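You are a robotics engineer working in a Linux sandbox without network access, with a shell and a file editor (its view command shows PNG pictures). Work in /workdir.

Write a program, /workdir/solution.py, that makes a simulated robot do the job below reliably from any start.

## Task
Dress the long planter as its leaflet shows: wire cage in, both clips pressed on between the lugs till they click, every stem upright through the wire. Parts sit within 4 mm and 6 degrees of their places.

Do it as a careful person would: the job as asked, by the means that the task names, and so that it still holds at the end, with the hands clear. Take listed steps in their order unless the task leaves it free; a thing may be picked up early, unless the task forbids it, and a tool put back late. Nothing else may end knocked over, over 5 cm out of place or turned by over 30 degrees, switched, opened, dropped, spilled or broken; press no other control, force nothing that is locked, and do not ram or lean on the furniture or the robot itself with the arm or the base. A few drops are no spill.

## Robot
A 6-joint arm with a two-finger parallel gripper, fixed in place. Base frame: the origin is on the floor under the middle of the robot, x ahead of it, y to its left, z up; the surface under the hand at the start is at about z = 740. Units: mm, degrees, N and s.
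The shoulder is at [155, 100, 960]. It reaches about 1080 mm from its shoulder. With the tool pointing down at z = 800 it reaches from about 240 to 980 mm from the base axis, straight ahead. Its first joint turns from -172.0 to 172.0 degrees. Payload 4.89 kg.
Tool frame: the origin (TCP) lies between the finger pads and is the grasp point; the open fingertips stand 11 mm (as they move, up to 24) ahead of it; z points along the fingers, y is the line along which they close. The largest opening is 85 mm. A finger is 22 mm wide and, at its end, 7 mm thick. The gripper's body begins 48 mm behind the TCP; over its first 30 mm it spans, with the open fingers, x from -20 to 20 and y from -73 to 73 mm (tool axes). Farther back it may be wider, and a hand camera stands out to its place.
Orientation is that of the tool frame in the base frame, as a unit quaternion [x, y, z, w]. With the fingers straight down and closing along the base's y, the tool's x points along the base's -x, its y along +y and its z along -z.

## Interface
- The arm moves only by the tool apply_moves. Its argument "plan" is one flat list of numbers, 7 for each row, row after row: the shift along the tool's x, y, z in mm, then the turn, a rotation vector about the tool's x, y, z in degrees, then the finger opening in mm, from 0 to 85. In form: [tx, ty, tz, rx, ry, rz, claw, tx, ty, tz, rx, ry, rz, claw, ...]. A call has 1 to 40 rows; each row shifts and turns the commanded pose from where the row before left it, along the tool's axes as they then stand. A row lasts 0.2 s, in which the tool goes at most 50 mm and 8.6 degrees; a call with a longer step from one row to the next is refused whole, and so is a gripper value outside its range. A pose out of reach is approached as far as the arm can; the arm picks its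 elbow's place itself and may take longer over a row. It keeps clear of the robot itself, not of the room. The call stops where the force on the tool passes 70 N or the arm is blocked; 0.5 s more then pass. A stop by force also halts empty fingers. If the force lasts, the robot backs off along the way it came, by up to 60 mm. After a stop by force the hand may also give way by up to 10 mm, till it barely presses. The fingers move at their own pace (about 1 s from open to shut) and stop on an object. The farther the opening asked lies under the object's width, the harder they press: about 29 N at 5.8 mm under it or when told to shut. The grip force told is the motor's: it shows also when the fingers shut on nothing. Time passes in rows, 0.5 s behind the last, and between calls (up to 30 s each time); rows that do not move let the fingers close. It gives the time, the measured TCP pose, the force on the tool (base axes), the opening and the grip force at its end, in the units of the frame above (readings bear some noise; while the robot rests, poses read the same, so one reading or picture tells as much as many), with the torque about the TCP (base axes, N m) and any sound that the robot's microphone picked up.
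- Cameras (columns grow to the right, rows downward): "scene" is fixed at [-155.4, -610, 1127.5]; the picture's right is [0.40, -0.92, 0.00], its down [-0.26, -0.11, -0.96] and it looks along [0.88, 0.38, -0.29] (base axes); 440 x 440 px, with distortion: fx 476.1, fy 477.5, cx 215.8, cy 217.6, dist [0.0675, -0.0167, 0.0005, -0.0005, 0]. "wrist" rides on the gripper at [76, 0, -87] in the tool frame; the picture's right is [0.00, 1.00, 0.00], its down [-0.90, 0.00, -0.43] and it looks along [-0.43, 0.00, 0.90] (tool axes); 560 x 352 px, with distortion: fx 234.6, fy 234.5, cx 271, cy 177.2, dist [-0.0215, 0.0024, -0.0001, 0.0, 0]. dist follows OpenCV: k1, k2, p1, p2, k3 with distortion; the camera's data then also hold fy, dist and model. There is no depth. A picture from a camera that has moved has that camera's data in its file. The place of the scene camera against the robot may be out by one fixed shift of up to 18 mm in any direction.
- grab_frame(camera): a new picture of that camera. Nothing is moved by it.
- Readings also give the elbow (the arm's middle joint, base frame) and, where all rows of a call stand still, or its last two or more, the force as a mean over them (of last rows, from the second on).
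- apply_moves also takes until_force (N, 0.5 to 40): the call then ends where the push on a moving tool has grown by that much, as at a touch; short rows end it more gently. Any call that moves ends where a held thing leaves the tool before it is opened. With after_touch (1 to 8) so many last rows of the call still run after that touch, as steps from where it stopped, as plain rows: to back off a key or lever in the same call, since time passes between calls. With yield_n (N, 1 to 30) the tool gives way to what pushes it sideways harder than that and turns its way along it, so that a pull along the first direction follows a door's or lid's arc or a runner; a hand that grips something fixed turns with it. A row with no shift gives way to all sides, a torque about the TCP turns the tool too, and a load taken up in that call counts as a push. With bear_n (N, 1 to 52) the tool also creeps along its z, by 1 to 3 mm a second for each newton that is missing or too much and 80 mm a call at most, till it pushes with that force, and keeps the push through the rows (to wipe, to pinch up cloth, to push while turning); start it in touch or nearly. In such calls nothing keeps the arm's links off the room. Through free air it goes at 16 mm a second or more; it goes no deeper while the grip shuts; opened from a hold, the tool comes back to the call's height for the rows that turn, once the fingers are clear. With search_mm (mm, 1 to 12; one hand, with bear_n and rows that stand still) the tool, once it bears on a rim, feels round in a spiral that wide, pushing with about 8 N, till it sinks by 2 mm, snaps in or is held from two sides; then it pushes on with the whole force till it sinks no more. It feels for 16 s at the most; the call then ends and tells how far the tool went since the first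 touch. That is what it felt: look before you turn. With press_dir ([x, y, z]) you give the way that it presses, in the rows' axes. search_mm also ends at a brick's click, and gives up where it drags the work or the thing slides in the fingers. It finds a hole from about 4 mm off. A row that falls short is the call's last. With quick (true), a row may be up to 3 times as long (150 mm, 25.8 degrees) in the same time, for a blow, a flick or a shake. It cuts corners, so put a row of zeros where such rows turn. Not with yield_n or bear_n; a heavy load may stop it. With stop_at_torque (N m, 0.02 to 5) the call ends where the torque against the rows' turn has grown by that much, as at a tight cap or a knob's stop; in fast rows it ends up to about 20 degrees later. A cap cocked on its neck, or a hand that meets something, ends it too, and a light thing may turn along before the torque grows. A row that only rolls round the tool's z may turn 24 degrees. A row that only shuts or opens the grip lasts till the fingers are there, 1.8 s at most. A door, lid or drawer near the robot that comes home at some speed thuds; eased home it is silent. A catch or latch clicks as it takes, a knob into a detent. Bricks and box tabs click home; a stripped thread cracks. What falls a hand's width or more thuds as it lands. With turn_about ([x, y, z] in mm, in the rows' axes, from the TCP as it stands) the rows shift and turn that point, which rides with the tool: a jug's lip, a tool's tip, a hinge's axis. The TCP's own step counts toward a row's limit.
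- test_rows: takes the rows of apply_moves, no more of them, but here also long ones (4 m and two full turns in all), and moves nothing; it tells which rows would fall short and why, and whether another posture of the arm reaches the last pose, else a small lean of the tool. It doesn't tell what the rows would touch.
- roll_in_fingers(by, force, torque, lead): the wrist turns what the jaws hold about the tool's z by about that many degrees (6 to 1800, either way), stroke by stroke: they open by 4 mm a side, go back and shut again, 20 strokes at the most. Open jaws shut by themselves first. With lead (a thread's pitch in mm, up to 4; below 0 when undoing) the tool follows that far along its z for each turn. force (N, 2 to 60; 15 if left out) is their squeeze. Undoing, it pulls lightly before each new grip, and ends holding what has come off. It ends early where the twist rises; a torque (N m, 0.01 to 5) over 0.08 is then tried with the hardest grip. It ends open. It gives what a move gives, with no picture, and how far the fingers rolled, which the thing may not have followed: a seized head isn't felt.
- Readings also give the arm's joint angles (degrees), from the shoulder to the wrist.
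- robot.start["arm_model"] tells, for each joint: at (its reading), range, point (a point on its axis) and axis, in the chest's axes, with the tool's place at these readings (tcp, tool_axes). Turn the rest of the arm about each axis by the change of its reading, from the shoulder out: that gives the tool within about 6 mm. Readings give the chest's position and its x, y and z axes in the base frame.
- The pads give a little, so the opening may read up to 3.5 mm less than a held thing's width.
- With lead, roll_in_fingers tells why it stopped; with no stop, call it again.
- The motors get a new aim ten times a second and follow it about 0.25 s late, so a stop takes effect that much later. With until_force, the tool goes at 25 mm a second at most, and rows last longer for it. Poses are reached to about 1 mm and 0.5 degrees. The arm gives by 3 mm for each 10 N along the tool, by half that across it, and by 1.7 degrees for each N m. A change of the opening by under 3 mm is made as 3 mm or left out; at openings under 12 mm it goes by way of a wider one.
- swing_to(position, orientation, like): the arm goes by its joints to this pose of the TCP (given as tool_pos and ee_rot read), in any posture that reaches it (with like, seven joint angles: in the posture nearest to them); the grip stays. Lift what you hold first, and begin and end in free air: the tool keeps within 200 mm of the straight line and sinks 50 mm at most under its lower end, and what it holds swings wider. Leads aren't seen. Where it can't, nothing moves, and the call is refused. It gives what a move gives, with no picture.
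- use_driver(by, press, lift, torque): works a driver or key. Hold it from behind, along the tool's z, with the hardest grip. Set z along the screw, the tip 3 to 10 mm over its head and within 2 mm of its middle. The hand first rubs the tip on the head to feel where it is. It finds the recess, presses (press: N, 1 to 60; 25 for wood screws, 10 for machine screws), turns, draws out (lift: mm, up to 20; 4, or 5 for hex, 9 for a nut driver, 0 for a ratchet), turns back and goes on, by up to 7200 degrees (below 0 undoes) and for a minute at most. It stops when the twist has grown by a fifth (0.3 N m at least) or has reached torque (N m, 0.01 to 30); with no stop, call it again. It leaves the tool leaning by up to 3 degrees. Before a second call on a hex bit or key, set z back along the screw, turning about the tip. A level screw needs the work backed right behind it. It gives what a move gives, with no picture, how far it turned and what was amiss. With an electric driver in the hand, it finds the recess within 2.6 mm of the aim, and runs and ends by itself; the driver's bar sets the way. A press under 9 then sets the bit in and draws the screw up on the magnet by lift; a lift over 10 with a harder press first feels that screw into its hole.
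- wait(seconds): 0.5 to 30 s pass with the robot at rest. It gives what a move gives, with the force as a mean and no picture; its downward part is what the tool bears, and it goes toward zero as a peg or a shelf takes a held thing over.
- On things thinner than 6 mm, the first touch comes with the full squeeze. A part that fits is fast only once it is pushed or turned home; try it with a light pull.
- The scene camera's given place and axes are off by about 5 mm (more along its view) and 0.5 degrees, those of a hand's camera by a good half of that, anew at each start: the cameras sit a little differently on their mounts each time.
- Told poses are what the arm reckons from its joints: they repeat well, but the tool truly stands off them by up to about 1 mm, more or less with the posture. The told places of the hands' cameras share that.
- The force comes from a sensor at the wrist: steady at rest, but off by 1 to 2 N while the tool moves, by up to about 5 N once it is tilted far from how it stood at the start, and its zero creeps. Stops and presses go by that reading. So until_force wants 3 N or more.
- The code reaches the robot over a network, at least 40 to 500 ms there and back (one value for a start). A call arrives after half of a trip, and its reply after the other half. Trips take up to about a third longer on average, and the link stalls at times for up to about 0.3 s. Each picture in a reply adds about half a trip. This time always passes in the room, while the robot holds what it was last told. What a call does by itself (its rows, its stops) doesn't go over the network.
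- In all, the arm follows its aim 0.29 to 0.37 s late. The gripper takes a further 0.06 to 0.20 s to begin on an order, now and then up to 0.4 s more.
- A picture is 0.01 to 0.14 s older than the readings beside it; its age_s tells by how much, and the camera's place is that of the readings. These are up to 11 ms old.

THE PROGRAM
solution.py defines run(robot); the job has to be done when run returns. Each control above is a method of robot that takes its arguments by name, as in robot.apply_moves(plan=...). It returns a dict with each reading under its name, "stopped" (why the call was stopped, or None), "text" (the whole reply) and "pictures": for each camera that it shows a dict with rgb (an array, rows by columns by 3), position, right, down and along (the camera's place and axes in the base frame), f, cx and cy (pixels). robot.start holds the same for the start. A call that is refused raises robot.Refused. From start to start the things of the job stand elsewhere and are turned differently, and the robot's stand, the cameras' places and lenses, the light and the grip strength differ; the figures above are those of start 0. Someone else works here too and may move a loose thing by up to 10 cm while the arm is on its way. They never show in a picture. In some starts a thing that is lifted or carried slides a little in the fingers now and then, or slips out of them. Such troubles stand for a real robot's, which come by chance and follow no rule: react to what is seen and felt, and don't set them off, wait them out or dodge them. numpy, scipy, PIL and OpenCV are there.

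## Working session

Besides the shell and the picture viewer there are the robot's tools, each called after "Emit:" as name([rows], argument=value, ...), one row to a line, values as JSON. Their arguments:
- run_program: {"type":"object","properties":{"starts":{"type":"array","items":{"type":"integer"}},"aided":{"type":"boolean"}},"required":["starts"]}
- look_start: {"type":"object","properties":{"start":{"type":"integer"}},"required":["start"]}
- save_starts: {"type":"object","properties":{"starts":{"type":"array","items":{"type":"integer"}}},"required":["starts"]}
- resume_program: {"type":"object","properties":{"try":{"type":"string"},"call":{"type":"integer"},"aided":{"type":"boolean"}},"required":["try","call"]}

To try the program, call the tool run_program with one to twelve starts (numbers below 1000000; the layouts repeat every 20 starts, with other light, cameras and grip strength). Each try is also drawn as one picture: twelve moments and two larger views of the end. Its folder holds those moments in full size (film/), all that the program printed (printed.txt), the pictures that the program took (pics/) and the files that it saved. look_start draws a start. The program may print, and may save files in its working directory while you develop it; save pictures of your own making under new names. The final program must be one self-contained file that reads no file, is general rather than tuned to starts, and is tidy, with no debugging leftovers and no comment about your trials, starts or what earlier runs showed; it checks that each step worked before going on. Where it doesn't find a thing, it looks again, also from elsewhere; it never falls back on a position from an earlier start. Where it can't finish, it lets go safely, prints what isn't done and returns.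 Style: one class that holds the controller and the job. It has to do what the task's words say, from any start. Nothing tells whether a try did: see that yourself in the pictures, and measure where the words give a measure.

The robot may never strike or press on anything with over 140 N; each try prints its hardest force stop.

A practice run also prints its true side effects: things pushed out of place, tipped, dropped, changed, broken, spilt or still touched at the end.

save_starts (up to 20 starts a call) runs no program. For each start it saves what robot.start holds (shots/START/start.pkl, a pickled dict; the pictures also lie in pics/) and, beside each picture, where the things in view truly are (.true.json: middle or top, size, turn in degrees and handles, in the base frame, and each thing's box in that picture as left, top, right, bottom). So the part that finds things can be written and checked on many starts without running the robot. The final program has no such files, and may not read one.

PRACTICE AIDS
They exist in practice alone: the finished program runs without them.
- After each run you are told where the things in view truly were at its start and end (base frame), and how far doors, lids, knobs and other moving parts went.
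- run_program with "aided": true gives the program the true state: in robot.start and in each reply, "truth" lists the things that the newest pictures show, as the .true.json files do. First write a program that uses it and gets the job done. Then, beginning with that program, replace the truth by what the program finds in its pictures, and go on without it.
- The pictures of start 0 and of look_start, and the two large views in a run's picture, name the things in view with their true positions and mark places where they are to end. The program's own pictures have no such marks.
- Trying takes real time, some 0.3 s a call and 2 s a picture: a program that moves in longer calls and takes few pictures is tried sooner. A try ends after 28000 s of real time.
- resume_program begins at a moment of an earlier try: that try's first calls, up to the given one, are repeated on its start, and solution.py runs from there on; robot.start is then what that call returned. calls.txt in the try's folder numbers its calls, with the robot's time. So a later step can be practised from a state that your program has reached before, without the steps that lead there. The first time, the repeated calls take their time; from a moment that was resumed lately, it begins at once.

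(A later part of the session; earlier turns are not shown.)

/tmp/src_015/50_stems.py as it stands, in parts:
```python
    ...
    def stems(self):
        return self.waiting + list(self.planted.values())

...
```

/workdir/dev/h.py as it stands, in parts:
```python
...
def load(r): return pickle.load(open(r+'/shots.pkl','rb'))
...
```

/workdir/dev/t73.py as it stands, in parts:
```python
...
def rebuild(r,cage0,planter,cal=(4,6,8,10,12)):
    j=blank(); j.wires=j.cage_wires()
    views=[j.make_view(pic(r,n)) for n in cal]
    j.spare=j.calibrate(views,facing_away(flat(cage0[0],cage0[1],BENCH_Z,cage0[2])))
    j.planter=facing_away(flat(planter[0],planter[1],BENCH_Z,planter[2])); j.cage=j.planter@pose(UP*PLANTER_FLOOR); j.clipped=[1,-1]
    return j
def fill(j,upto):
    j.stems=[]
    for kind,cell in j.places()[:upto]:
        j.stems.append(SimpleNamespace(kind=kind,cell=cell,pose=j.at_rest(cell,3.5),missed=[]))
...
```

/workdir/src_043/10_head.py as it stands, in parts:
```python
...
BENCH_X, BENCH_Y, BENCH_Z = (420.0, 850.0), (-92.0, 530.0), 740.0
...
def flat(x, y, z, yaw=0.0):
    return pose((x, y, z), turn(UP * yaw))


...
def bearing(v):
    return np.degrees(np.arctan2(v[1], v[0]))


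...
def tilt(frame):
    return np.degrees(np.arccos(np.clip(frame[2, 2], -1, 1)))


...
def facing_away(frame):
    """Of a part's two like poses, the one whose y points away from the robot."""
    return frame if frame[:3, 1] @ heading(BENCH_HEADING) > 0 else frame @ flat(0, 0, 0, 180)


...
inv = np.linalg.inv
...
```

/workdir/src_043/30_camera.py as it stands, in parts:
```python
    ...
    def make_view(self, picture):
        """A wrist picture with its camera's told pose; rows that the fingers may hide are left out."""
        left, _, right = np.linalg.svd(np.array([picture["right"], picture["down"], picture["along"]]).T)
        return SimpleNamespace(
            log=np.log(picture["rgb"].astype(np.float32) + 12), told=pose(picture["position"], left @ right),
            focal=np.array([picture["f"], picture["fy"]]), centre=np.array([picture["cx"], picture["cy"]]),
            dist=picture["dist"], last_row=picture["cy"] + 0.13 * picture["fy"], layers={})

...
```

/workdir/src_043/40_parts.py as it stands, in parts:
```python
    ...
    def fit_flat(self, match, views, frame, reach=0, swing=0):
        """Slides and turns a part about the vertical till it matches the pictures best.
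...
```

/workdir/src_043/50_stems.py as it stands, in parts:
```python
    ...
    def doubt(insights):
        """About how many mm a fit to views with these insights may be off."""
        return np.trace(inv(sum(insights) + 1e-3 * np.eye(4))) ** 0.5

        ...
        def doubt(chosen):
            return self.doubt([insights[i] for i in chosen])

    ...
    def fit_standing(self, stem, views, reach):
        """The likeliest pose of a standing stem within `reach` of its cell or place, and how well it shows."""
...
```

```bash
cd /workdir && cat dev/t82.py && python3 dev/t82.py | tail -60
```

```text
exec(open('/workdir/dev/t48.py').read().split("if __name__")[0])
rows=[]
for d in sorted(glob.glob('/workdir/runs/0[23]*/log.pkl')):
    r=d.split('/')[-2]
    if int(r[:3])<24 or r[:3]=='038': continue
    L=pickle.load(open(d,'rb'))
    if not L[0].get('truth'): continue
    # first accepted measure of each cell: state at the next stem's first call
    done={}
    for i,e in enumerate(L[:-1]):
        if 'stands_well' in e['where'] and 'stands_well' not in L[i+1]['where'] and 'reset' not in L[i+1]['where']:
            st=pickle.loads(L[i+1]['state']); P=[s for s in st['stems'] if s.cell]
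            if not P or P[-1].cell in done: continue
            s=P[-1]; C=inv(st['cage'])@s.pose
            def true_at(k):
                for e2 in L[k::-1][:12]:
                    c=[t for t in e2['truth'] or [] if kind_of(t)==s.kind and np.linalg.norm(carry(inv(st['cage']),t['centre'])[:2]-s.cell)<14]
                    if c: return c[0]
            a,b=true_at(i),true_at(len(L)-1)
            done[s.cell]=1
            if a and b: rows.append((r,s.kind,s.cell,C[:2,3]-s.cell,tilt(C),bearing(C[:3,2]),a['tilt'],b['tilt'],carry(inv(st['cage']),a['centre'])[:2]-s.cell,carry(inv(st['cage']),b['centre'])[:2]-s.cell,a['centre'][2],b['centre'][2]))
pickle.dump(rows,open('/tmp/rows.pkl','wb'))
print(len(rows))
import collections
for lo,hi in ((0,2.5),(2.5,3.5),(3.5,4),(4,4.5),(4.5,5.1),(5.1,9)):
    S=[x for x in rows if lo<=x[4]<hi]
    print(lo,hi,len(S),'then',sorted(collections.Counter(x[6] for x in S).items()),'end',sorted(collections.Counter(x[7] for x in S).items()))
for x in rows:
    if (x[7]>=6 or x[6]>=6) and x[0][:2]=='02' or x[0][:3] in('030','031') and x[7]>=6: print(x[0],x[1][0],np.array(x[2]),x[3].round(1),'%.1f %d'%x[4:6],x[6],x[7],x[8].round(),x[9].round())
446
0 2.5 112 then [(1, 15), (2, 64), (3, 29), (4, 4)] end [(1, 11), (2, 51), (3, 32), (4, 6), (5, 3), (6, 5), (7, 2), (8, 2)]
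2.5 3.5 224 then [(2, 20), (3, 145), (4, 59)] end [(2, 18), (3, 118), (4, 66), (5, 6), (6, 6), (8, 7), (9, 2), (67, 1)]
3.5 4 55 then [(2, 2), (3, 13), (4, 38), (5, 2)] end [(2, 2), (3, 14), (4, 34), (5, 3), (9, 1), (65, 1)]
4 4.5 35 then [(3, 1), (4, 26), (5, 8)] end [(2, 1), (3, 3), (4, 18), (5, 12), (7, 1)]
4.5 5.1 18 then [(4, 4), (5, 13), (6, 1)] end [(4, 1), (5, 12), (6, 5)]
5.1 9 2 then [(5, 1), (8, 1)] end [(5, 1), (8, 1)]
024_start23 s [90.  0.] [-0.9  0.5] 4.5 -87 5 6 [ 0. -5.] [-0. -7.]
024_start25 s [90.  0.] [-0.4 -1.4] 2.5 -93 2 7 [ 0. -5.] [-7.  6.]
024_start25 w [-22.5  39. ] [-0.5  1.7] 2.3 87 3 6 [0. 4.] [-1. -6.]
024_start25 w [22.5 39. ] [-0.2  2.2] 2.0 125 2 6 [-1.  4.] [-4. -3.]
024_start35 o [45.  0.] [ 0.6 -2.4] 1.4 -86 1 7 [ 0. -4.] [-6.  6.]
024_start35 w [22.5 39. ] [-2.6  5.5] 7.6 -51 8 8 [ 3. -2.] [ 3. -2.]
024_start36 w [22.5 39. ] [-2.7 -1. ] 4.7 67 5 6 [-0.  6.] [-0.  6.]
025_start40 o [-45.   0.] [ 0.8 -0.7] 3.3 -101 3 6 [-1. -7.] [-6. -2.]
025_start41 d [0. 0.] [-0.9 -0.2] 3.2 -101 3 8 [-2. -6.] [-3. 13.]
025_start44 d [0. 0.] [-0.3 -1. ] 3.0 -87 3 8 [ 0. -6.] [1. 9.]
025_start44 o [-45.   0.] [ 1.3 -1.2] 3.4 -113 3 8 [-1. -5.] [-2.  7.]
025_start44 s [-90.   0.] [ 0.1 -1.3] 3.0 -94 3 6 [ 2. -5.] [-3.  7.]
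025_start46 d [0. 0.] [ 0.5 -1.4] 2.8 -105 3 8 [-1. -6.] [-8. -3.]
025_start46 o [45.  0.] [ 0.3 -0.8] 3.4 -98 3 67 [-1. -5.] [5. 0.]
025_start46 w [22.5 39. ] [ 2.6 -1.2] 4.1 119 3 7 [-0.  5.] [-4. -2.]
025_start47 o [45.  0.] [0.7 0.5] 4.0 -113 4 65 [-0. -6.] [-2. -5.]
025_start47 s [-90.   0.] [ 0.1 -2.1] 2.2 -113 2 6 [ 3. -5.] [10.  5.]
025_start49 o [-45.   0.] [ 0.5 -2.3] 2.6 -119 3 8 [-2. -5.] [-3.  4.]
025_start49 s [-90.   0.] [ 1.8 -2.4] 2.9 -135 4 9 [-0. -5.] [ 4. 11.]
025_start49 s [90.  0.] [-0.  -1.3] 3.0 -86 3 9 [-2. -3.] [-5.  6.]
025_start49 w [-22.5  39. ] [-2.4 -0.3] 3.8 53 4 9 [-0.  5.] [ 7. -2.]
025_start49 w [ 22.5 -39. ] [-1.1 -1.8] 3.2 -75 4 6 [-1. -4.] [4. 1.]
026_start54 w [-22.5  39. ] [1.5 1.7] 2.4 119 2 6 [-0.  4.] [-3. -4.]
026_start57 o [-45.   0.] [-0.2 -2. ] 2.3 -80 2 6 [-0. -6.] [-5.  4.]
026_start57 w [22.5 39. ] [2.2 1.7] 5.0 176 5 6 [-4.  2.] [-4.  4.]
026_start57 r [ 67.5 -39. ] [ 0.3 -2.3] 4.6 114 6 6 [-1.  3.] [-1.  3.]
```

```bash
cd /workdir && cat src/10_head.py && cat src/50_stems.py | sed -n 1,260p
```

```text
"""Dresses the long planter: wire cage in, two rim clips on, thirteen stems through the wire.

Lengths are in mm and angles in degrees. A pose is a 4 x 4 matrix in the base frame. The frames of
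the planter, the cage and the clips have x along the part; a stem's frame has its origin at the
foot and z along the shaft.
"""
import functools
import itertools
from types import SimpleNamespace

import cv2
import numpy as np
from scipy import ndimage, optimize
from scipy.spatial.transform import Rotation

UP = np.array([0.0, 0.0, 1.0])

# The fixed furniture, in the bench frame, whose x points away from the robot.
BENCH_HEADING = -45.0
BENCH_X, BENCH_Y, BENCH_Z = (420.0, 850.0), (-92.0, 530.0), 740.0
EASEL_LIP, EASEL_Y, EASEL_SLOPE = (847.0, 861.0), (0.0, 435.0), 59.0
SIDE_TABLE_CORNER = (622.0, -107.0, 900.0)
SAFE_Z, CARRY_LIFT, CARRY_ROOM = 965.0, 22.0, 14.0

# The arm and the hand.
CAMERA_AT = (76.0, 0.0, -87.5)
SHOULDER, ARM_STRETCH, ARM_FOLDED, ROLL_RANGE = (60.0, 0.0, 960.0), (186.0, 808.0), 225.0, 166.0
WRIST_BEHIND, WRIST_LINK, WRIST_ASIDE = 242.0, 100.0, 134.0
BODY_RADIUS, BODY_TOP, BODY_ROOM = 250.0, 800.0, 76.0

# The parts.
PLANTER_HALF, PLANTER_RIM, PLANTER_FLOOR, PLANTER_CORNER = (132.7, 58.3), 85.7, 5.5, 16.0
PLANTER_WALL, LUGS_X, LUGS_Y = 3.3, (95.3, 115.2), 62.5
CAGE_HALF, CAGE_DECKS, CAGE_POSTS = (121.7, 49.1), (10.0, 73.0), (45.0, 121.7)
CAGE_PITCH, CAGE_ROW, CELL_PLAY = 15.0, 13.0, 5.2
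HANDLE_X, HANDLE_TOP = 22.5, 98.7
CLIP_HALF, CLIP_BAR, CLIP_BLOCK = (65.5, 7.0), 16.0, 33.0
BLOCK_PROFILE = [((14, 17), (14, 33)), ((14, 33), (-14, 33)), ((-14, 33), (-14, 17))]
BAR_PROFILE = [((-45, 7.3), (45, 7.3)), ((65.5, 1), (65.5, 15)), ((65, 15), (17, 15)), ((-17, 15), (-65, 15)),
               ((-65.5, 15), (-65.5, 1))]
CLIP_X, CLIP_SEAT = 105.2, 74.5
CAGE_GRIP, CAGE_WIDTH, CLIP_WIDTH = 102.0, 47.6, 28.0

# Ways to hold a clip: the tool's pitch against it, the height at which it aims and how far the fingertips pass that.
CLIP_GRASP, LYING_CLIP_GRASP = (20, 24.5, 3.0), (90, 30.0, 4.0)
RIGHTING_GRASPS = ((45, 24.5, -2.8), (-45, 24.5, -2.8), (60, 28.0, 0.3), (-60, 28.0, 0.3))

# A stem's head is given by its radius at some heights over the foot.
HEADS = {
    "dahlia": ((170, 8), (171, 22), (176, 25.5), (186, 23), (195, 16), (200, 5)),
    "orange": ((156, 4), (159, 12), (164, 20.5), (167, 20), (176, 10)),
    "sprig": ((140, 5), (143, 14), (150, 18), (175, 16), (190, 10), (200, 3)),
    "white": ((128, 5), (131, 14), (137, 20.5), (143, 18), (147, 10)),
    "red": ((110, 4), (114, 11), (123, 20.5), (131, 18), (136, 10)),
}
STEM_RADIUS, STEM_WIDTH, STAND_FLOOR, STAND_TOP, STAND_MARGIN = 2.5, 5, 5.0, 46.0, 19.0

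# Ways to hold a stem by its shaft: the tool's slant against the shaft, and the grip's height over the foot.
GRASPS = {
    "dahlia": ((45, 130), (55, 138), (35, 120), (65, 144)),
    "orange": ((45, 126), (55, 130), (35, 114), (65, 138)),
    "sprig": ((45, 124), (35, 119), (55, 128)),
    "white": ((45, 103), (55, 110), (65, 114)),
    "red": ((55, 98.5), (48, 97.5), (65, 100)),
}
# Further ways, that serve only to move a fallen stem to where the hand has more room.
RESCUE_GRASPS = ((80, 95), (95, 95), (60, 70), (90, 70), (130, 70), (60, 45), (90, 45), (130, 35), (90, 25))
FOOT_BLUR, MOST_SLIDE, GAUGE_LEAN = 0.8, 30.0, 18.0
GRIP_ACROSS, GRIP_DEPTH, PARTED, BACK_OFF = -6.0, 5.0, 15, 50.0
RETREAT = ((0, 0), (0.3, 0), (0.6, 0), (1, 0), (1, 30), (1, 60))

# A stem cannot balance on its foot, so it is set down leaning a little towards a corner of its cell.
REST_FOOT, REST_LEAN = 1.2, 1.5
MOST_OFF, MOST_TILT = 4.0, 6.0

# How long the robot goes on trying, in seconds, and how often it searches for lost stems.
PATIENCE, MOST_SEARCHES = 5000, 10

# The leaflet's stems in its order: the kind and the cells. The planter's y points away from the robot.
LEAFLET = [
    ("dahlia", [(0.0, 0.0)]),
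    ("orange", [(45.0, 0.0), (-45.0, 0.0)]),
    ("sprig", [(90.0, 0.0), (-90.0, 0.0)]),
    ("white", [(22.5, 39.0), (22.5, -39.0), (-22.5, 39.0), (-22.5, -39.0)]),
    ("red", [(67.5, 39.0), (-67.5, 39.0), (67.5, -39.0), (-67.5, -39.0)]),
]

# Layers of a picture that bring out one kind of thing, from the logarithms of red, green and blue.
LAYERS = {
    "grey": lambda r, g, b: (r + g + b) / 3,
    "warm": lambda r, g, b: 1.5 * r - 0.8 * b,
    "red": lambda r, g, b: r,
    "wire": lambda r, g, b: g - r,
    "yellow": lambda r, g, b: g - b,
    "shaft": lambda r, g, b: np.maximum(g - 0.6 * r - 0.4 * b - 1.2 * np.maximum(b - r, 0), 0),
}

# How a part's outline stands out from afar, given a layer's values inside, on and outside it; the
# least ratings of that, and of the part's match from close by.
OUTLINES = {
    "cage": SimpleNamespace(
        layer="wire", half=CAGE_HALF, top=CAGE_DECKS[1] + 1, rough=0.4, sure=0.16,
        contrast=lambda inner, on, outer: np.tanh((on - outer) / 0.1)),
    "planter": SimpleNamespace(
        layer="grey", half=PLANTER_HALF, top=PLANTER_RIM + 1, rough=0.5, sure=0.5,
        contrast=lambda inner, on, outer: np.tanh((on - inner) / 0.3) + np.tanh((on - outer) / 0.3)),
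    "clip": SimpleNamespace(
        layer="warm", half=CLIP_HALF, top=CLIP_BAR, rough=0.35, sure=0.42,
        contrast=lambda inner, on, outer: np.tanh((outer - inner) / 0.6)),
}


def unit(v):
    return v / np.linalg.norm(v, axis=-1, keepdims=True)


def turn(rotvec):
    return Rotation.from_rotvec(np.asarray(rotvec, float), degrees=True).as_matrix()


def pose(at=(0, 0, 0), axes=np.eye(3)):
    out = np.eye(4)
    out[:3, :3], out[:3, 3] = axes, at
    return out


def flat(x, y, z, yaw=0.0):
    return pose((x, y, z), turn(UP * yaw))


def nudge(step):
    """The pose for a shift and a rotation vector, given as six numbers."""
    return pose(step[:3], turn(step[3:]))


def carry(frame, points):
    return np.asarray(points, float) @ frame[:3, :3].T + frame[:3, 3]


def heading(angle):
    return np.array([np.cos(np.radians(angle)), np.sin(np.radians(angle)), 0.0])


def leaning(towards, angle):
    return UP * np.cos(np.radians(angle)) + heading(towards) * np.sin(np.radians(angle))


def bearing(v):
    return np.degrees(np.arctan2(v[1], v[0]))


def wrap(angle, period=360.0):
    return (angle + period / 2) % period - period / 2


def along_lines(lines, spacing):
    """Points and tangents spread over line segments."""
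    points, tangents = [], []
    for a, b in np.asarray(lines, float):
        count = max(1, round(np.linalg.norm(b - a) / spacing))
        points += [a + (b - a) * (i + 0.5) / count for i in range(count)]
        tangents += [unit(b - a)] * count
    return np.array(points), np.array(tangents)


def rectangle(half, z, corner=0.0):
    """The sides of a level rectangle, counterclockwise, without its corners."""
    (a, b), c = half, corner
    return [((-a + c, -b, z), (a - c, -b, z)), ((a, -b + c, z), (a, b - c, z)),
            ((a - c, b, z), (-a + c, b, z)), ((-a, b - c, z), (-a, -b + c, z))]


def rotation_vector(axes):
    return Rotation.from_matrix(axes).as_rotvec(degrees=True)


def tilt(frame):
    return np.degrees(np.arccos(np.clip(frame[2, 2], -1, 1)))


def standing(foot, axis, facing):
    """A stem's pose from its foot and its axis. Were it set upright, its x would have the bearing `facing`."""
    return pose(foot, turn(unit(UP + unit(axis)) * 180) @ turn(UP * (facing + 180)))


def pointing_down(at, yaw, pitch=0.0):
    """The tool with its camera behind it as it faces `yaw`, the fingers swung forward by `pitch`."""
    return pose(at, turn(UP * yaw) @ turn((0, 180 - pitch, 0)))


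def facing_away(frame):
    """Of a part's two like poses, the one whose y points away from the robot."""
    return frame if frame[:3, 1] @ heading(BENCH_HEADING) > 0 else frame @ flat(0, 0, 0, 180)


def distance(a, b):
    return np.linalg.norm((a - b)[:3, 3])


def nearest_cell(point):
    """The middle of the mesh's cell round a point, in the cage's frame."""
    rows = np.floor(point[1] / CAGE_ROW) + np.array([0, 1])
    columns = np.round(point[0] / CAGE_PITCH - rows % 2 / 2) + rows % 2 / 2
    cells = zip(columns * CAGE_PITCH, rows * CAGE_ROW)
    return min(cells, key=lambda cell: np.linalg.norm(point[:2] - cell))


def widest(kind):
    """The height and the radius of a head where it is widest."""
    return max(HEADS[kind], key=lambda ring: ring[1])


def part_points(name):
    """Points round the top and the bottom of a part."""
    return along_lines([line for z in (0, OUTLINES[name].top) for line in rectangle(OUTLINES[name].half, z)], 7)[0]


def stem_points(kind):
    """Points on a stem, and on below its foot as far as it may slide in the fingers."""
    shaft = np.arange(-MOST_SLIDE, HEADS[kind][0][0], 10)[:, None] * UP
    head = [UP * height + radius * heading(a) for height, radius in HEADS[kind] for a in range(0, 360, 60)]
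    return np.vstack([shaft, head])


def shifted(frame, by):
    return pose(by) @ frame


def outside(a, b):
    """The signed distance from a right-angled corner, given those from its two faces."""
    return np.hypot(np.maximum(a, 0), np.maximum(b, 0)) + np.minimum(np.maximum(a, b), 0)


AROUND = unit(np.array([way for way in itertools.product((-1, 0, 1), repeat=3) if any(way)]))
BENCH = flat(0, 0, 0, BENCH_HEADING)
LAID_DOWN = pose((-70, 5, STEM_RADIUS), turn((0, 83, 0)) @ turn(UP * 180))
ON_ITS_SIDE = pose((0, -11, CLIP_HALF[1]), turn((-90, 0, 0)))
inv = np.linalg.inv


class PlanterDresser:
    """Holds the arm's controller, the camera work and the steps of the job."""


    # ------------------------------------------------------------------ finding stems

    def shaft_rating(self, view, points, tangent, blur):
        """How much the picture looks like a shaft at these points, green or dark against the light, from 0 to 1."""
        pixels, scale = self.project(view, points)
        reach = scale * (STEM_RADIUS + 1) + blur
        left, on, right = self.across(view, "shaft", blur, points, tangent, reach)
        green = on - (left + right) / 2 - 0.3 * np.abs(left - right)
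        left, on, right = self.across(view, "grey", blur, points, tangent, reach)
        dark = 0.2 * (np.minimum(left, right) - on - 0.2)
        return np.tanh(3 * np.maximum(np.maximum(green, dark), 0)) * self.in_sight(view, pixels)

    def fit_shaft(self, views, stem, heights, seen=None, blurs=(2.0, 1.0), oddity=lambda foot, axis: 0.0):
        """Shifts and tilts a stem's pose till its shaft matches at those heights that each view has `seen`."""
        seen = np.ones((len(views), len(heights))) if seen is None else seen
        middle = pose(UP * heights.mean())

        def moved(s):
            return stem @ middle @ nudge([s[0], s[1], 0, s[2], s[3], 0]) @ inv(middle)

        def ratings(trial, blur):
            points = carry(trial, heights[:, None] * UP)
            return seen * [self.shaft_rating(view, points, trial[:3, 2], blur) for view in views]

        def score(trial, blur):
            return ratings(trial, blur).sum() - oddity(trial[:3, 3], trial[:3, 2])

        for blur in blurs:
            stem = moved(self.climb(lambda s: score(moved(s), blur) - 0.01 * s @ s, (1, 1, 1.5, 1.5)))
        return stem, ratings(stem, blurs[-1]).sum(1) / np.maximum(seen.sum(1), 1)

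    def shaft_candidates(self, views, middle, reach):
        """Places round `middle` where all pictures show an upright shaft over the stand's top."""
        cell = 2.0
        grid = np.mgrid[-reach:reach:cell, -reach:reach:cell].transpose(1, 2, 0) + middle[:2]
        votes = np.zeros((len(views),) + grid.shape[:2])
        for vote, view in zip(votes, views):
            for height in range(50, 110, 6):
                points = np.dstack([grid, np.full(vote.shape, BENCH_Z + STAND_FLOOR + height)])
                vote += self.shaft_rating(view, points, UP, 1.5) / 10
        score = np.sqrt(votes).mean(0) ** 2
        peaks = (score == ndimage.maximum_filter(score, 7)) & (score > 0.06)
        return [flat(*place, BENCH_Z + STAND_FLOOR) for place in grid[peaks][np.argsort(-score[peaks])][:25]]

    def head_rating(self, view, stem, kind):
        """The share of the place of this kind's head that has its colour, or None if it is out of sight."""
        low, high = HEADS[kind][0][0], HEADS[kind][-1][0]
        spots = [(0, 0, 0)] + [radius * heading(a) for radius in (5, 10) for a in range(0, 360, 45)]
        pixels = self.project(view, carry(stem, np.array(spots) + UP * min((low + high) / 2, low + 18)))[0]
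        if not self.in_sight(view, pixels).all():
            return None
        wire, yellow, grey = (self.sample(view, layer, 1.0, pixels) for layer in ("wire", "yellow", "grey"))
        red, green = -wire, 0.6 * wire + 0.4 * yellow
        return np.mean({
            "dahlia": (red > 0.35) & (red < 1.2) & (yellow < 0.17),
            "orange": (red > 0.65) & (yellow > 0.1),
            "sprig": (green > 0.06) & (red < 0.02),
            "white": 0.8 * ((green < 0.08) & (red < 0.25) & (grey > np.median(view.log) - 0.4)),
            "red": (red > 0.85) & (yellow < 0.15),
        }[kind])

    def name_stem(self, views, stem):
        """The kind whose head the pictures show on this shaft, and how surely."""
        votes = {}
        for kind in HEADS:
            ratings = [rating for view in views if (rating := self.head_rating(view, stem, kind)) is not None]
            votes[kind] = np.mean(np.sqrt(ratings)) ** 2 if len(ratings) > 1 else 0.0
        kind = max(votes, key=votes.get)
        return kind, votes[kind]

    def stems_in(self, views, middle):
        """The stems that stand round `middle` outside the planter."""
        found = []
        for place in self.shaft_candidates(views, middle, 200):
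            stem, _ = self.fit_shaft(views, place, np.arange(STAND_TOP, 108, 2))
            kind, _ = self.name_stem(views, stem)
            stem, ratings = self.fit_shaft(views, stem, np.arange(STAND_TOP, HEADS[kind][0][0] - 8, 2), blurs=(1.0,))
            kind, sureness = self.name_stem(views, stem)
            shaft = np.mean(np.sqrt(ratings)) ** 2 * (2.5 if kind == "sprig" else 1)
            if shaft > 0.18 and sureness > 0.45 and tilt(stem) < 9 and not self.over_planter(stem[:3, 3]):
                found.append(SimpleNamespace(kind=kind, pose=stem, score=shaft * sureness, cell=None, missed=[]))
        return found

    # ------------------------------------------------------------------ measuring stems

    def over_planter(self, point):
        return (np.abs(carry(inv(self.planter), point)[:2]) < PLANTER_HALF).all()

    def bare_heights(self, stem):
        """The heights over the foot at which a standing stem's shaft can be seen."""
        return np.arange(6 if self.over_planter(stem.pose[:3, 3]) else STAND_TOP, HEADS[stem.kind][0][0] - 4, 2.0)

    def visible(self, eye, points, stem):
        """Which points of a stem no head, no other shaft, the planter or the side table hides from the eye."""
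        def at(z):
            part = np.maximum((z - points[..., 2:]) / (eye[2] - points[..., 2:]), 0)
            return points + part * (eye - points), part[..., 0] > 0

        crossing, below = at(self.planter[2, 3] + PLANTER_RIM)
        x, y, _ = np.moveaxis(np.abs(carry(inv(self.planter), crossing)), -1, 0)
        inside = (x < CLIP_X - CLIP_HALF[1] - 3) & (y < PLANTER_HALF[1] - 4)
        beyond = (x > PLANTER_HALF[0] + 4) | (y > PLANTER_HALF[1] + 4)
        clear = ~below | (inside if self.over_planter(stem.pose[:3, 3]) else beyond)
        x, y, _ = np.moveaxis(carry(inv(BENCH), at(SIDE_TABLE_CORNER[2])[0]), -1, 0)
        clear &= (x < SIDE_TABLE_CORNER[0]) | (y > SIDE_TABLE_CORNER[1])
        rays = unit(points - eye)
        for other in self.stems:
            foot, axis = other.pose[:3, 3], other.pose[:3, 2]
            for height, radius in HEADS[other.kind]:
                crossing, below = at(foot[2] + height)
                clear &= ~below | (np.linalg.norm(crossing - foot - axis * height, axis=-1) > radius + 2)
            if other is not stem:
                normal = np.cross(axis, rays)
                height = (np.cross(eye - foot, rays) * normal).sum(-1) / (normal ** 2).sum(-1)
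                clear &= (np.abs(unit(normal) @ (foot - eye)) > 6.5) | (height < 0) | (height > HEADS[other.kind][0][0])
        return clear

    @staticmethod
    def insight(eye, stem, heights):
        """What a view of a shaft at these heights tells about the places of its foot and of its point 100 mm up."""
        ray = carry(stem, UP * 70) - eye
        side = unit(np.cross(UP, ray))[:2]
        rows = np.hstack([np.outer(1 - heights / 100, side), np.outer(heights / 100, side)])
        return rows.T @ rows * np.hypot(*unit(ray)[:2]) * 250 ** 2 / (ray @ ray)

    @staticmethod
    def doubt(insights):
        """About how many mm a fit to views with these insights may be off."""
        return np.trace(inv(sum(insights) + 1e-3 * np.eye(4))) ** 0.5

    def viewpoints_for(self, stem):
        """Tool poses for looking at a standing stem: the pair that tells most, then the best from other sides."""
        heights = self.bare_heights(stem)
        points = carry(stem.pose, heights[:, None] * UP)
        tools, insights = [], []
        for roll in range(-150, 151, 15):
            for slant in (22, 34, 46):
                tool = self.viewpoint(points.mean(0), BENCH_HEADING + roll, slant)
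                if self.in_reach(tool) and self.clearance(tool, self.hand_points(85), []) > 20:
                    eye = carry(tool, CAMERA_AT)
                    seen = heights[self.visible(eye, points, stem)]
                    tools.append(tool)
                    insights.append(self.insight(eye, stem.pose, seen) * (1 - abs(roll) / 900))

        def doubt(chosen):
            return self.doubt([insights[i] for i in chosen])

        def worst_doubt(added):
            """The doubt with one more view, should an earlier one have shown nothing, nor those like it."""
            return max(doubt([i for i in (*chosen, added) if abs(rolls[i] - rolls[blind]) > 20]) for blind in chosen)

        rolls = [self.roll_of(tool) for tool in tools]
        chosen = sorted(min(itertools.combinations(range(len(tools)), 2), key=doubt),
                        key=lambda i: abs(rolls[i] - self.roll_of(self.tool)))
        while len(chosen) < 5:
            chosen.append(min(set(range(len(tools))) - set(chosen), key=worst_doubt))
        return [tools[i] for i in chosen]

    def oddity(self, cell, feet, axes):
        """How unlikely a stem that was set into this cell is to stand so: far from its rest, or through other cells."""
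        if not cell:
            return 0.0
        odd = 0.7 * np.log1p(np.sum((feet - self.at_rest(cell)[:3, 3])[..., :2] ** 2, -1) / 4)
        for deck in CAGE_DECKS:
            off = np.linalg.norm((feet + axes * deck - carry(self.cage, (*cell, 0)))[..., :2], axis=-1)
            odd = odd + np.clip(off - CELL_PLAY, 0, 2.5) ** 2
        return odd

    def fit_standing(self, stem, views, reach):
        """The likeliest pose of a standing stem within `reach` of its cell or place, and how well it shows."""
        heights, eyes = self.bare_heights(stem), [view.told[:3, 3] for view in views]
        deck, oddity = CAGE_DECKS[1], functools.partial(self.oddity, stem.cell)
        pivot = carry(self.cage, (*stem.cell, deck)) if stem.cell else carry(stem.pose, UP * deck)
        steps = range(-reach, reach + 1, 2)
        pivots = pivot + np.array([[(x, y, 0)] for x in steps for y in steps if np.hypot(x, y) < reach + 0.5])
        leans = [(x, y, 0) for x in range(-4, 5) for y in range(-4, 5) if np.hypot(x, y) < 4.5]
        axes = unit(UP + 0.045 * np.array(leans))
        points = pivots[:, None] + axes[:, None] * (heights[::3, None] - deck)
        score = -oddity(pivots - axes * deck, axes) - 0.1 * np.linalg.norm(pivots - pivot, axis=-1)
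        for view, eye in zip(views, eyes):
            seen = self.visible(eye, points[:, [len(axes) // 2]], stem)
            score = score + 3 * np.sum(self.shaft_rating(view, points, UP, 2.0) * seen, -1)
        place, axis = np.unravel_index(score.argmax(), score.shape)
        fitted = standing(pivots[place, 0] - axes[axis] * deck, axes[axis], 0)
        for blur in (2.0, 1.0):
            points = carry(fitted, heights[:, None] * UP)
            seen = np.array([self.visible(eye, points, stem) * self.in_sight(view, self.project(view, points)[0])
                             for view, eye in zip(views, eyes)])
            fitted, ratings = self.fit_shaft(views, fitted, heights, seen, (blur,), oddity)
        shown = ratings > (0.09 if stem.kind == "sprig" else 0.15)
        doubt = self.doubt([self.insight(eye, fitted, heights[(row > 0.5) & good])
                            for eye, row, good in zip(eyes, seen, shown)])
        self.debug = ratings, seen.sum(1), doubt  # debug
        clear = doubt < 2.2 and tilt(fitted) < 20 and np.linalg.norm(carry(fitted, UP * deck) - pivot) < reach + 1.5
        fitted = fitted @ pose(UP * (stem.pose - fitted)[2, 3])
        return SimpleNamespace(pose=fitted, score=ratings @ seen.sum(1), clear=clear, doubt=doubt)

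    def known_by_head(self, stem, views, fitted):
        """Whether two views show a planted stem's head: where it was, as fitted, or at some lean. Takes that pose."""
        def shown(trial):
            return sorted(self.head_rating(view, trial, stem.kind) or 0 for view in views)[-2]

        leans = [self.in_cell(stem.cell, towards, 0, 4) for towards in range(0, 360, 45)]
        for trial in (stem.pose, fitted, max(leans, key=shown)):
            if shown(trial) > 0.4:
                stem.pose = trial
                return True
        return False

    def measure_stem(self, stem, content=lambda: True):
        """Looks at a standing stem from side after side, till it shows well and the result is `content`.

        Updates its pose and those of its neighbours. Gives the views, or None if it is not there.
        A planted stem whose shaft is too dim is known by its head.
        """
        views = []
        for tool in self.viewpoints_for(stem):
            self.travel(tool)
            views.append(self.snap())
            if len(views) > 1:
                fit = self.fit_standing(stem, views, 6 if stem.cell else 14)
                if fit.clear:
                    stem.pose = fit.pose
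                    if content() or len(views) > 3:
                        break
        if not fit.clear:
            wide = self.fit_standing(stem, views, 24)
            if wide.clear and wide.score > 1.5 * fit.score:
                stem.pose = wide.pose
            elif not (stem.cell and self.known_by_head(stem, views, fit.pose)):
                return None
        for other in self.stems:
            if 0 < distance(other.pose, stem.pose) < 80:
                fit = self.fit_standing(other, views, 6 if other.cell else 14)
                other.pose = fit.pose if fit.clear else other.pose
        return views
```

```bash
cd /workdir && python3 - <<'E'
import pickle, numpy as np
rows=pickle.load(open('/tmp/rows.pkl','rb'))
f=np.array([np.linalg.norm(r[3]) for r in rows]); t=np.array([r[4] for r in rows])
print(np.histogram(f,[0,1,2,2.5,3,3.2,3.4,4,9]))
for s in (0.85,0.8,0.75,0.7):
    print(s,((f>=4*s)|(t>=6*s)).mean(), (f>=4*s).mean(), (t>=6*s).mean())
import collections
print(collections.Counter((r[1],r[2][1]) for r in rows if r[4]>=4.5))
print(collections.Counter((r[1],r[2][1]) for r in rows))
for r in rows:
    if r[4]>=4.4: print(r[0],r[1],r[2],r[3].round(1),'%.1f %d'%r[4:6],r[6],r[7])
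E
ls runs | tail -12; cat runs/043_start106/printed.txt
```

```text
(array([ 96, 225,  68,  38,  12,   4,   2,   1]), array([0. , 1. , 2. , 2.5, 3. , 3.2, 3.4, 4. , 9. ]))
0.85 0.006726457399103139 0.006726457399103139 0.004484304932735426
0.8 0.026905829596412557 0.01569506726457399 0.01569506726457399
0.75 0.08295964125560538 0.042600896860986545 0.04484304932735426
0.7 0.1547085201793722 0.07399103139013453 0.09192825112107623
Counter({('orange', 0.0): 7, ('white', 39.0): 6, ('sprig', 0.0): 4, ('red', -39.0): 2, ('dahlia', 0.0): 1})
Counter({('orange', 0.0): 96, ('sprig', 0.0): 83, ('white', 39.0): 71, ('white', -39.0): 58, ('red', 39.0): 53, ('dahlia', 0.0): 43, ('red', -39.0): 42})
024_start23 sprig (np.float64(90.0), 0.0) [-0.9  0.5] 4.5 -87 5 6
024_start29 orange (np.float64(-45.0), 0.0) [-0.8  1.6] 4.7 -102 5 5
024_start34 orange (np.float64(45.0), 0.0) [-0.9  1. ] 4.7 -49 5 5
024_start35 white (np.float64(22.5), 39.0) [-2.6  5.5] 7.6 -51 8 8
024_start36 white (np.float64(22.5), 39.0) [-2.7 -1. ] 4.7 67 5 6
025_start41 sprig (np.float64(90.0), 0.0) [-0.6  1. ] 4.8 -87 5 5
025_start43 white (np.float64(22.5), 39.0) [-2.2 -1.1] 4.7 68 4 4
025_start46 orange (np.float64(-45.0), 0.0) [0.1 1.1] 4.5 -107 4 5
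026_start53 sprig (np.float64(90.0), 0.0) [0.6 1.1] 4.6 -85 4 5
026_start54 orange (np.float64(45.0), 0.0) [1.6 0.5] 4.9 -105 5 5
026_start56 red (np.float64(-67.5), -39.0) [ 2.4 -2.9] 5.2 175 5 5
026_start57 white (np.float64(22.5), 39.0) [2.2 1.7] 5.0 176 5 6
026_start57 red (np.float64(67.5), -39.0) [ 0.3 -2.3] 4.6 114 6 6
026_start58 white (np.float64(22.5), 39.0) [ 2.3 -1. ] 5.0 113 5 5
026_start59 white (np.float64(22.5), 39.0) [ 1.4 -1.5] 4.6 107 5 5
037_start11 dahlia (np.float64(0.0), 0.0) [1.1 0.7] 4.7 -102 5 6
037_start11 orange (np.float64(-45.0), 0.0) [-0.6  0.8] 4.5 -90 4 5
037_start4 sprig (np.float64(-90.0), 0.0) [ 0.3 -1.8] 5.0 97 5 5
037_start43 orange (np.float64(45.0), 0.0) [-1.5  0.6] 4.7 -77 5 5
039_start13 orange (np.float64(45.0), 0.0) [0.9 1. ] 4.8 -100 5 5
041_start93
042_start13
043_start103
043_start104
043_start105
043_start106
043_start107
043_start108
043_start109
043_start110
043_start111
043_start112
the second clip: the clip does not go in between the lugs
Not done: the white stem at 22.5, 39.
```

```bash
cd /workdir && cat src/60_plan.py; cat dev/t73.py
```

```text
    # ------------------------------------------------------------------ choosing grasps

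    def grip_point(self):
        """Where a shaft is held, in the tool frame: near the pads' corner, so that they stay short of the mesh."""
        return np.array([GRIP_ACROSS, 0, self.fingertip(STEM_WIDTH) - GRIP_DEPTH])

    def hold_for(self, slant, height):
        """A held stem's pose in the tool frame. Its x points to the side on which the hand is."""
        return pose(self.grip_point(), turn((0, slant, 0)) @ turn((180, 0, 0))) @ pose(-UP * height)

    def ways(self, stages, hold, side):
        """Tool poses from a grip out into the open: with the stem passing through its stages, and without it."""
        carrying = [standing(stage[:3, 3], stage[:3, 2], side) @ inv(hold) for stage in stages]
        back = BACK_OFF / np.hypot(*hold[:2, 2])
        leaving = [shifted(carrying[0] @ pose(-UP * back * part), UP * rise) for part, rise in RETREAT]
        return ([self.pulled_in(tool, stage[:3, 3], stage[:3, 2]) for tool, stage in zip(carrying, stages)],
                [self.pulled_in(tool, stages[0][:3, 3], stages[0][:3, 2]) for tool in leaving])

    def approach(self, stages, hold, blocks):
        """The ways to and from a stem that leave the hand most room."""
        shut, parted = self.hand_points(STEM_WIDTH), self.hand_points(PARTED)

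        def worth(room, tool):
            return min(room, 10) + 0.1 * min(room, 20) - abs(self.roll_of(tool)) / 150

        def roughly(side):
            tool = standing(stages[0][:3, 3], stages[0][:3, 2], side) @ inv(hold)
            swept = np.vstack([parted, parted - UP * BACK_OFF])
            return worth(self.clearance(tool, swept, blocks), tool) if self.in_reach(tool) else -99.0

        def fully(side):
            carrying, leaving = self.ways(stages, hold, side)
            if any(tool is None for tool in carrying + leaving):
                return SimpleNamespace(worth=-99.0, room=-99.0)
            room = min([self.clearance(tool, shut, blocks) for tool in carrying]
                       + [self.clearance(tool, parted, blocks) for tool in leaving])
            return SimpleNamespace(worth=worth(room, carrying[0]), room=room, side=side,
                                   carrying=carrying, leaving=leaving)

        sides = sorted(range(0, 360, 10), key=roughly)[-3:]
        sides = [max(range(side - 6, side + 7, 2), key=roughly) for side in sides]
        return max(map(fully, set(sides)), key=lambda way: way.worth)

    def way_for(self, stages, hold, without=None):
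        way = self.approach(stages, hold, self.obstacles(without))
        if way.room < -12:
            raise RuntimeError("there is no room for the hand")
        return way

    def in_cell(self, cell, towards, foot, lean, rise=0.0):
        """A stem's pose in a cell, `rise` over the floor, its foot shifted and its shaft leaning one way."""
        return self.cage @ standing(np.array([*cell, rise]) + heading(towards) * foot, leaning(towards, lean), towards)

    def at_rest(self, cell, lean=REST_LEAN):
        """The far row rests away from the robot and the others towards it, which leaves most room between them."""
        return self.in_cell(cell, 90 if cell[1] > 0 else -90, REST_FOOT, lean)

    def passing_lean(self, kind, cell):
        """The bearing and the lean that keep a stem's head clearest of the planted heads as it goes in."""
        height, radius = widest(kind)
        heads = [(carry(inv(self.cage) @ stem.pose, UP * widest(stem.kind)[0]), widest(stem.kind)[1])
                 for stem in self.stems if stem.cell not in (None, cell) and widest(stem.kind)[0] >= height]

        def cost(option):
            slope = heading(option[0])[:2] * np.tan(np.radians(option[1]))
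            gaps = [np.linalg.norm(cell + slope * (at[2] - CAGE_DECKS[1]) - at[:2]) - radius - other
                    for at, other in heads]
            return sum(max(6 - gap, 0) ** 2 for gap in gaps) + 0.5 * option[1]

        return min(itertools.product(range(0, 360, 30), (0, 4, 8)), key=cost)

    def settling(self, cell):
        """A stem's stages from its rest up to where its foot is over the lower deck."""
        return [self.at_rest(cell), self.in_cell(cell, 0, 0, 0, 15)]

    def let_in(self, kind, cell):
        """A stem's stages from its rest up: upright till its foot is over the lower deck, then leaning."""
        towards, lean = self.passing_lean(kind, cell)
        stages = self.settling(cell)
        for rise in (17, 45, 73, 90):
            foot = -max(CAGE_DECKS[1] - rise, 0) * np.tan(np.radians(lean))
            stages.append(self.in_cell(cell, towards, foot, lean, rise))
        return stages

    def threaded(self, stem):
        """Whether a stem's foot is under the upper deck."""
        return self.over_planter(stem.pose[:3, 3]) and (inv(self.cage) @ stem.pose)[2, 3] < CAGE_DECKS[1] - 5

    def cell_of(self, stem):
        """The cell of the upper deck through which a planted stem goes."""
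        return nearest_cell(carry(inv(self.cage) @ stem.pose, UP * CAGE_DECKS[1]))

    def eased(self, stem):
        """A planted stem's stages from where it stands till it hangs upright, its foot over the lower deck."""
        cell = self.cell_of(stem)
        astray = np.linalg.norm((inv(self.cage) @ stem.pose)[:2, 3] - cell) > 8
        return [stem.pose, *([stem.pose @ pose(UP * 14)] if astray else []), self.settling(cell)[1]]

    def drawn_out(self, stem):
        """A stem's stages from where it stands up into the open."""
        if stem.cell:
            return self.eased(stem) + self.let_in(stem.kind, self.cell_of(stem))[2:]
        way = stem.pose[:3, 2] if self.threaded(stem) or tilt(stem.pose) < 9 else UP
        return [shifted(stem.pose, way * rise) for rise in (0, 45, 90)]

    def choose(self, stems, grasps, *routes):
        """The stem and the grasp that leave most room on these routes, and those rooms. A route gives stages."""
        options = []
        for rank, grasp in enumerate(grasps):
            hold = self.hold_for(*grasp)
            for stem in stems:
                rooms = [self.approach(route(stem), hold, self.obstacles(stem)).room for route in routes]
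                worth = min(*rooms, 7) + 0.02 * np.minimum(rooms, 20).sum() - 0.3 * rank - 5 * stem.missed.count(grasp)
                options.append((worth, stem, grasp, rooms))
        return max(options, key=lambda option: option[0])[1:]
exec(open('/workdir/dev/fp.py').read())
def rebuild(r,cage0,planter,cal=(4,6,8,10,12)):
    j=blank(); j.wires=j.cage_wires()
    views=[j.make_view(pic(r,n)) for n in cal]
    j.spare=j.calibrate(views,facing_away(flat(cage0[0],cage0[1],BENCH_Z,cage0[2])))
    j.planter=facing_away(flat(planter[0],planter[1],BENCH_Z,planter[2])); j.cage=j.planter@pose(UP*PLANTER_FLOOR); j.clipped=[1,-1]
    return j
def fill(j,upto):
    j.stems=[]
    for kind,cell in j.places()[:upto]:
        j.stems.append(SimpleNamespace(kind=kind,cell=cell,pose=j.at_rest(cell,3.5),missed=[]))
if sys.argv[0].endswith('t73.py'):
    r='040_start98'
    j=rebuild(r,(517,-204,-136),(628,-300,-140)); fill(j,12)
    views=[j.make_view(pic(r,n)) for n in (339,342,344,346,348)]
    j.cage=j.fit_flat(j.cage_match,views,j.cage)[0]
    s=j.stems[-1]; print(s.cell)
    for k in range(2,6):
        f=j.fit_standing(s,views[:k],6); print(k,f.clear,j.debug,(inv(j.cage)@f.pose)[:2,3]-s.cell,tilt(f.pose))
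    f=j.fit_standing(s,views,24); print('wide',f.clear,j.debug,(inv(j.cage)@f.pose)[:2,3]-s.cell,tilt(f.pose))
    print([j.head_rating(v,s.pose,'red') for v in views])
    ims=[]
    for v,n in zip(views,(339,342,344,346,348)):
        low,high=HEADS['red'][0][0],HEADS['red'][-1][0]
        spots=[(0,0,0)]+[radius*heading(a) for radius in (5,10) for a in range(0,360,45)]
        P=carry(s.pose,np.array(spots)+UP*min((low+high)/2,low+18)); px=j.project(v,P)[0]
        print(n,np.round(-j.sample(v,'wire',1.0,px),2)[::2],np.round(j.sample(v,'yellow',1.0,px),2)[::2])
        im=draw(j,v,pic(r,n)['rgb'],np.vstack([P,carry(s.pose,np.arange(0,110,10)[:,None]*UP)]),col=(0,255,255))
        c=(j.project(v,carry(s.pose,UP*80))[0]*3).astype(int); x,y=np.clip(c-200,0,(1680-400,1056-400)); ims.append(im[y:y+400,x:x+400])
    sheet(ims,3)
```

```bash
cd /workdir && cat dev/fp.py; ls runs/043_start106; ls runs/043_start106/pics | wc -l; ls -t dev | head -8; cat dev/t81.py 2>/dev/null | head -40
```

```text
exec(open('/workdir/dev/lg.py').read().split("if __name__")[0])
@functools.cache
def CALLS(r): return [(int(l.split()[0]),float(l.split()[1]),l.split()[3]) for l in open(f'/workdir/runs/{r}/calls.txt')]
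@functools.cache
def PICS(r):
    fs=sorted(glob.glob(f'/workdir/runs/{r}/pics/*_wrist.png'),key=lambda f:int(f.split('/')[-1].split('_')[0])); ns=[n for n,t,c in CALLS(r) if c=='grab_frame']
    return dict(zip(ns,fs[len(fs)-len(ns):]))
def ptool(r,n):
    d=json.load(open(PICS(r)[n][:-3]+'json')); return pose(d['position'],np.array([d['right'],d['down'],d['along']]).T)@inv(MOUNT)
def lst(r,a,b):
    last=0
    for n,t,c in CALLS(r):
        if c=='grab_frame':
            if a<=n<=b:
                T=ptool(r,n); print('%d(+%d) %ds %s r%d s%d'%(n,n-last-1,t,carry(inv(BENCH),T[:3,3]).round().astype(int),PlanterDresser.roll_of(T),180-tilt(T)),end=' | ')
            last=n
    print()
if __name__=='__main__' and sys.argv[0].endswith('fp.py'):
    a=sys.argv
    if a[1]=='l': lst(a[2],int(a[3]),int(a[4]))
    if a[1]=='s': show([(x.split(':')[0],int(n)) for x in a[2].split() for n in x.split(':')[1].split(',')],float(a[3]),int(a[4]),eval(a[5]) if len(a)>5 else None)
calls.txt
film
film.png
pics
printed.txt
solution.py
364
t82.py
t81.py
t80.py
t79.py
t78.py
t77.py
t76.py
t75.py
exec(open('/workdir/dev/t73.py').read())
r='043_start106'
j=rebuild(r,(511,-190,-133),(652,-315,-128.5)); fill(j,13)
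j.planter=facing_away(flat(651,-316,BENCH_Z,-128.3))
j.cage=j.fit_flat(j.cage_match,[j.make_view(pic(r,140))],j.cage)[0]
ims=[]
for n in (250,252,293,336,338,375,417,419,421,423,452,460):
    v=j.make_view(pic(r,n)); P=carry(j.cage,[(22.5,39,z) for z in (0,10,73,137)])
    rgb=(255*(pic(r,n)['rgb']/255.)**0.55).astype(np.uint8)
    im=draw(j,v,rgb,P,col=(0,255,255))
    c=(j.project(v,P[2])[0]*3).astype(int); x,y=np.clip(c-170,0,(1680-340,1056-340)); ims.append(label(im[y:y+340,x:x+340],str(n)))
sheet(ims,4)
```

```bash
cd /workdir && cat dev/t80.py; python3 dev/fp.py l 043_start106 215 470
```

```text
import glob,pickle,collections,numpy as np
C=collections.defaultdict(collections.Counter)
for d in sorted(glob.glob('/workdir/runs/0[23]*/log.pkl')):
    L=pickle.load(open(d,'rb')); seen=set()
    for e in L[::3]:
        T=e['truth'] or []
        P=[t for t in T if 'planter' in t['name']]
        if not P or 'stands_well' not in e['where']: continue
        for t in T:
            k=t['name'].split()[-2] if t['name'].split()[0] in('tall','short') else None
            if k and t['tilt']<12 and np.hypot(*(np.array(t['centre'][:2])-P[0]['centre'][:2]))<100:
                key=(k,tuple(t['centre']),t['tilt'])
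                if key not in seen: seen.add(key); C[k,int(t['centre'][2])][t['tilt']]+=1
for k in sorted(C):
    if sum(C[k].values())>1: print(k,sorted(C[k].items()))
216(+1) 671s [672  21 990] r-44 s32 | 218(+1) 676s [ 672 -100  991] r44 s32 | 225(+6) 705s [658 332 980] r-12 s35 | 231(+5) 726s [593 253 990] r45 s32 | 233(+1) 731s [741 253 990] r134 s32 | 235(+1) 744s [642 366 989] r45 s32 | 237(+1) 749s [642 495 989] r-44 s32 | 244(+6) 781s [731 235 962] r-116 s45 | 250(+5) 801s [729 333 990] r-90 s32 | 252(+1) 806s [617 222 990] r0 s32 | 254(+1) 817s [585 495 991] r-44 s32 | 256(+1) 822s [585 366 990] r44 s32 | 263(+6) 852s [619 193 959] r40 s52 | 270(+6) 876s [720 133 990] r135 s32 | 273(+2) 887s [697 309 990] r-119 s31 | 275(+1) 891s [612 320 990] r-75 s32 | 277(+1) 900s [699  81 990] r-45 s31 | 279(+1) 905s [700 -47 990] r44 s32 | 286(+6) 933s [725 287 961] r-114 s47 | 293(+6) 954s [694 374 990] r-75 s32 | 295(+1) 960s [616 238 990] r15 s31 | 297(+1) 968s [642 -38 990] r44 s31 | 299(+1) 973s [642  91 990] r-44 s32 | 306(+6) 1001s [610 265 959] r-28 s51 | 313(+6) 1024s [636 368 990] r-89 s31 | 315(+1) 1028s [687 286 990] r-149 s19 | 318(+2) 1040s [716 178 990] r134 s32 | 320(+1) 1056s [520 359 990] r44 s32 | 322(+1) 1061s [520 501 990] r-44 s32 | 330(+7) 1092s [736 158 953] r109 s64 | 336(+5) 1113s [700 121 991] r59 s20 | 338(+1) 1117s [612 178 990] r0 s32 | 340(+1) 1127s [462 359 990] r45 s32 | 342(+1) 1132s [463 501 990] r-44 s31 | 349(+6) 1159s [715 330 954] r-92 s64 | 355(+5) 1180s [673 357 991] r-45 s20 | 357(+1) 1184s [602 280 990] r14 s32 | 359(+1) 1193s [520 -23 990] r45 s32 | 361(+1) 1198s [521 119 991] r-45 s31 | 368(+6) 1220s [622 150 949] r28 s73 | 375(+6) 1245s [693 122 991] r134 s19 | 378(+2) 1256s [707 273 990] r-119 s31 | 380(+1) 1265s [578 109 990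] r-44 s31 | 382(+1) 1270s [578 -34 990] r44 s32 | 389(+6) 1294s [606 314 949] r-19 s73 | 396(+6) 1319s [665 357 990] r-119 s19 | 399(+2) 1330s [718 216 990] r134 s32 | 401(+1) 1335s [709 205 990] r135 s20 | 403(+1) 1340s [613 173 990] r45 s32 | 405(+1) 1347s [614 124 990] r45 s32 | 407(+1) 1353s [751 124 990] r134 s31 | 409(+1) 1361s [603 213 990] r45 s32 | 411(+1) 1367s [647 325 990] r-59 s19 | 413(+1) 1374s [702 203 990] r-104 s19 | 415(+1) 1379s [583 150 991] r0 s32 | 417(+1) 1385s [594 252 990] r44 s32 | 419(+1) 1391s [759 274 989] r149 s32 | 421(+1) 1398s [697 115 990] r74 s32 | 423(+1) 1402s [619 193 990] r15 s32 | 425(+1) 1410s [720 134 990] r134 s31 | 428(+2) 1421s [698 309 989] r-120 s32 | 430(+1) 1427s [530 213 991] r0 s32 | 432(+1) 1434s [671 105 990] r104 s31 | 443(+10) 1472s [720 133 990] r134 s32 | 446(+2) 1483s [697 309 990] r-119 s31 | 448(+1) 1490s [664 362 990] r-59 s32 | 450(+1) 1495s [641 187 990] r44 s32 | 452(+1) 1504s [688 226 989] r149 s20 | 454(+1) 1514s [637 367 990] r-89 s31 | 456(+1) 1518s [687 285 990] r-149 s20 | 458(+1) 1525s [528 227 990] r14 s32 | 460(+1) 1535s [700 121 989] r59 s20 | 462(+1) 1541s [646 263 989] r-44 s32 | 464(+1) 1545s [670 161 990] r14 s20 | 466(+1) 1550s [732  57 990] r89 s32 | 
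```

```bash
cd /workdir && cat > dev/t83.py <<'E'
exec(open('/workdir/dev/t73.py').read())
r='043_start106'
j=rebuild(r,(511,-190,-133),(652,-315,-128.5)); fill(j,13)
j.planter=facing_away(flat(651,-316,BENCH_Z,-128.3))
j.cage=j.fit_flat(j.cage_match,[j.make_view(pic(r,140))],j.cage)[0]
for upto,ns in ((6,(250,252)),(13,(417,419)),(13,(417,419,421)),(13,(417,419,421,423))):
    fill(j,upto); s=j.stems[5]
    views=[j.make_view(pic(r,n)) for n in ns]
    f=j.fit_standing(s,views,6); C=inv(j.cage)@f.pose
    print(ns,s.cell,f.clear,f.doubt.round(2),(C[:2,3]-s.cell).round(1),'tilt %.1f towards %d'%(tilt(C),bearing(C[:3,2])))
E
python3 dev/t83.py
```

```text
(250, 252) (np.float64(22.5), 39.0) True 0.73 [4.  0.6] tilt 4.5 towards -103
(417, 419) (np.float64(22.5), 39.0) False 27.63 [0.4 1.3] tilt 5.1 towards -79
(417, 419, 421) (np.float64(22.5), 39.0) False 27.64 [0.5 1.2] tilt 5.0 towards -79
(417, 419, 421, 423) (np.float64(22.5), 39.0) False 17.37 [0.8 1.7] tilt 5.3 towards -83
```

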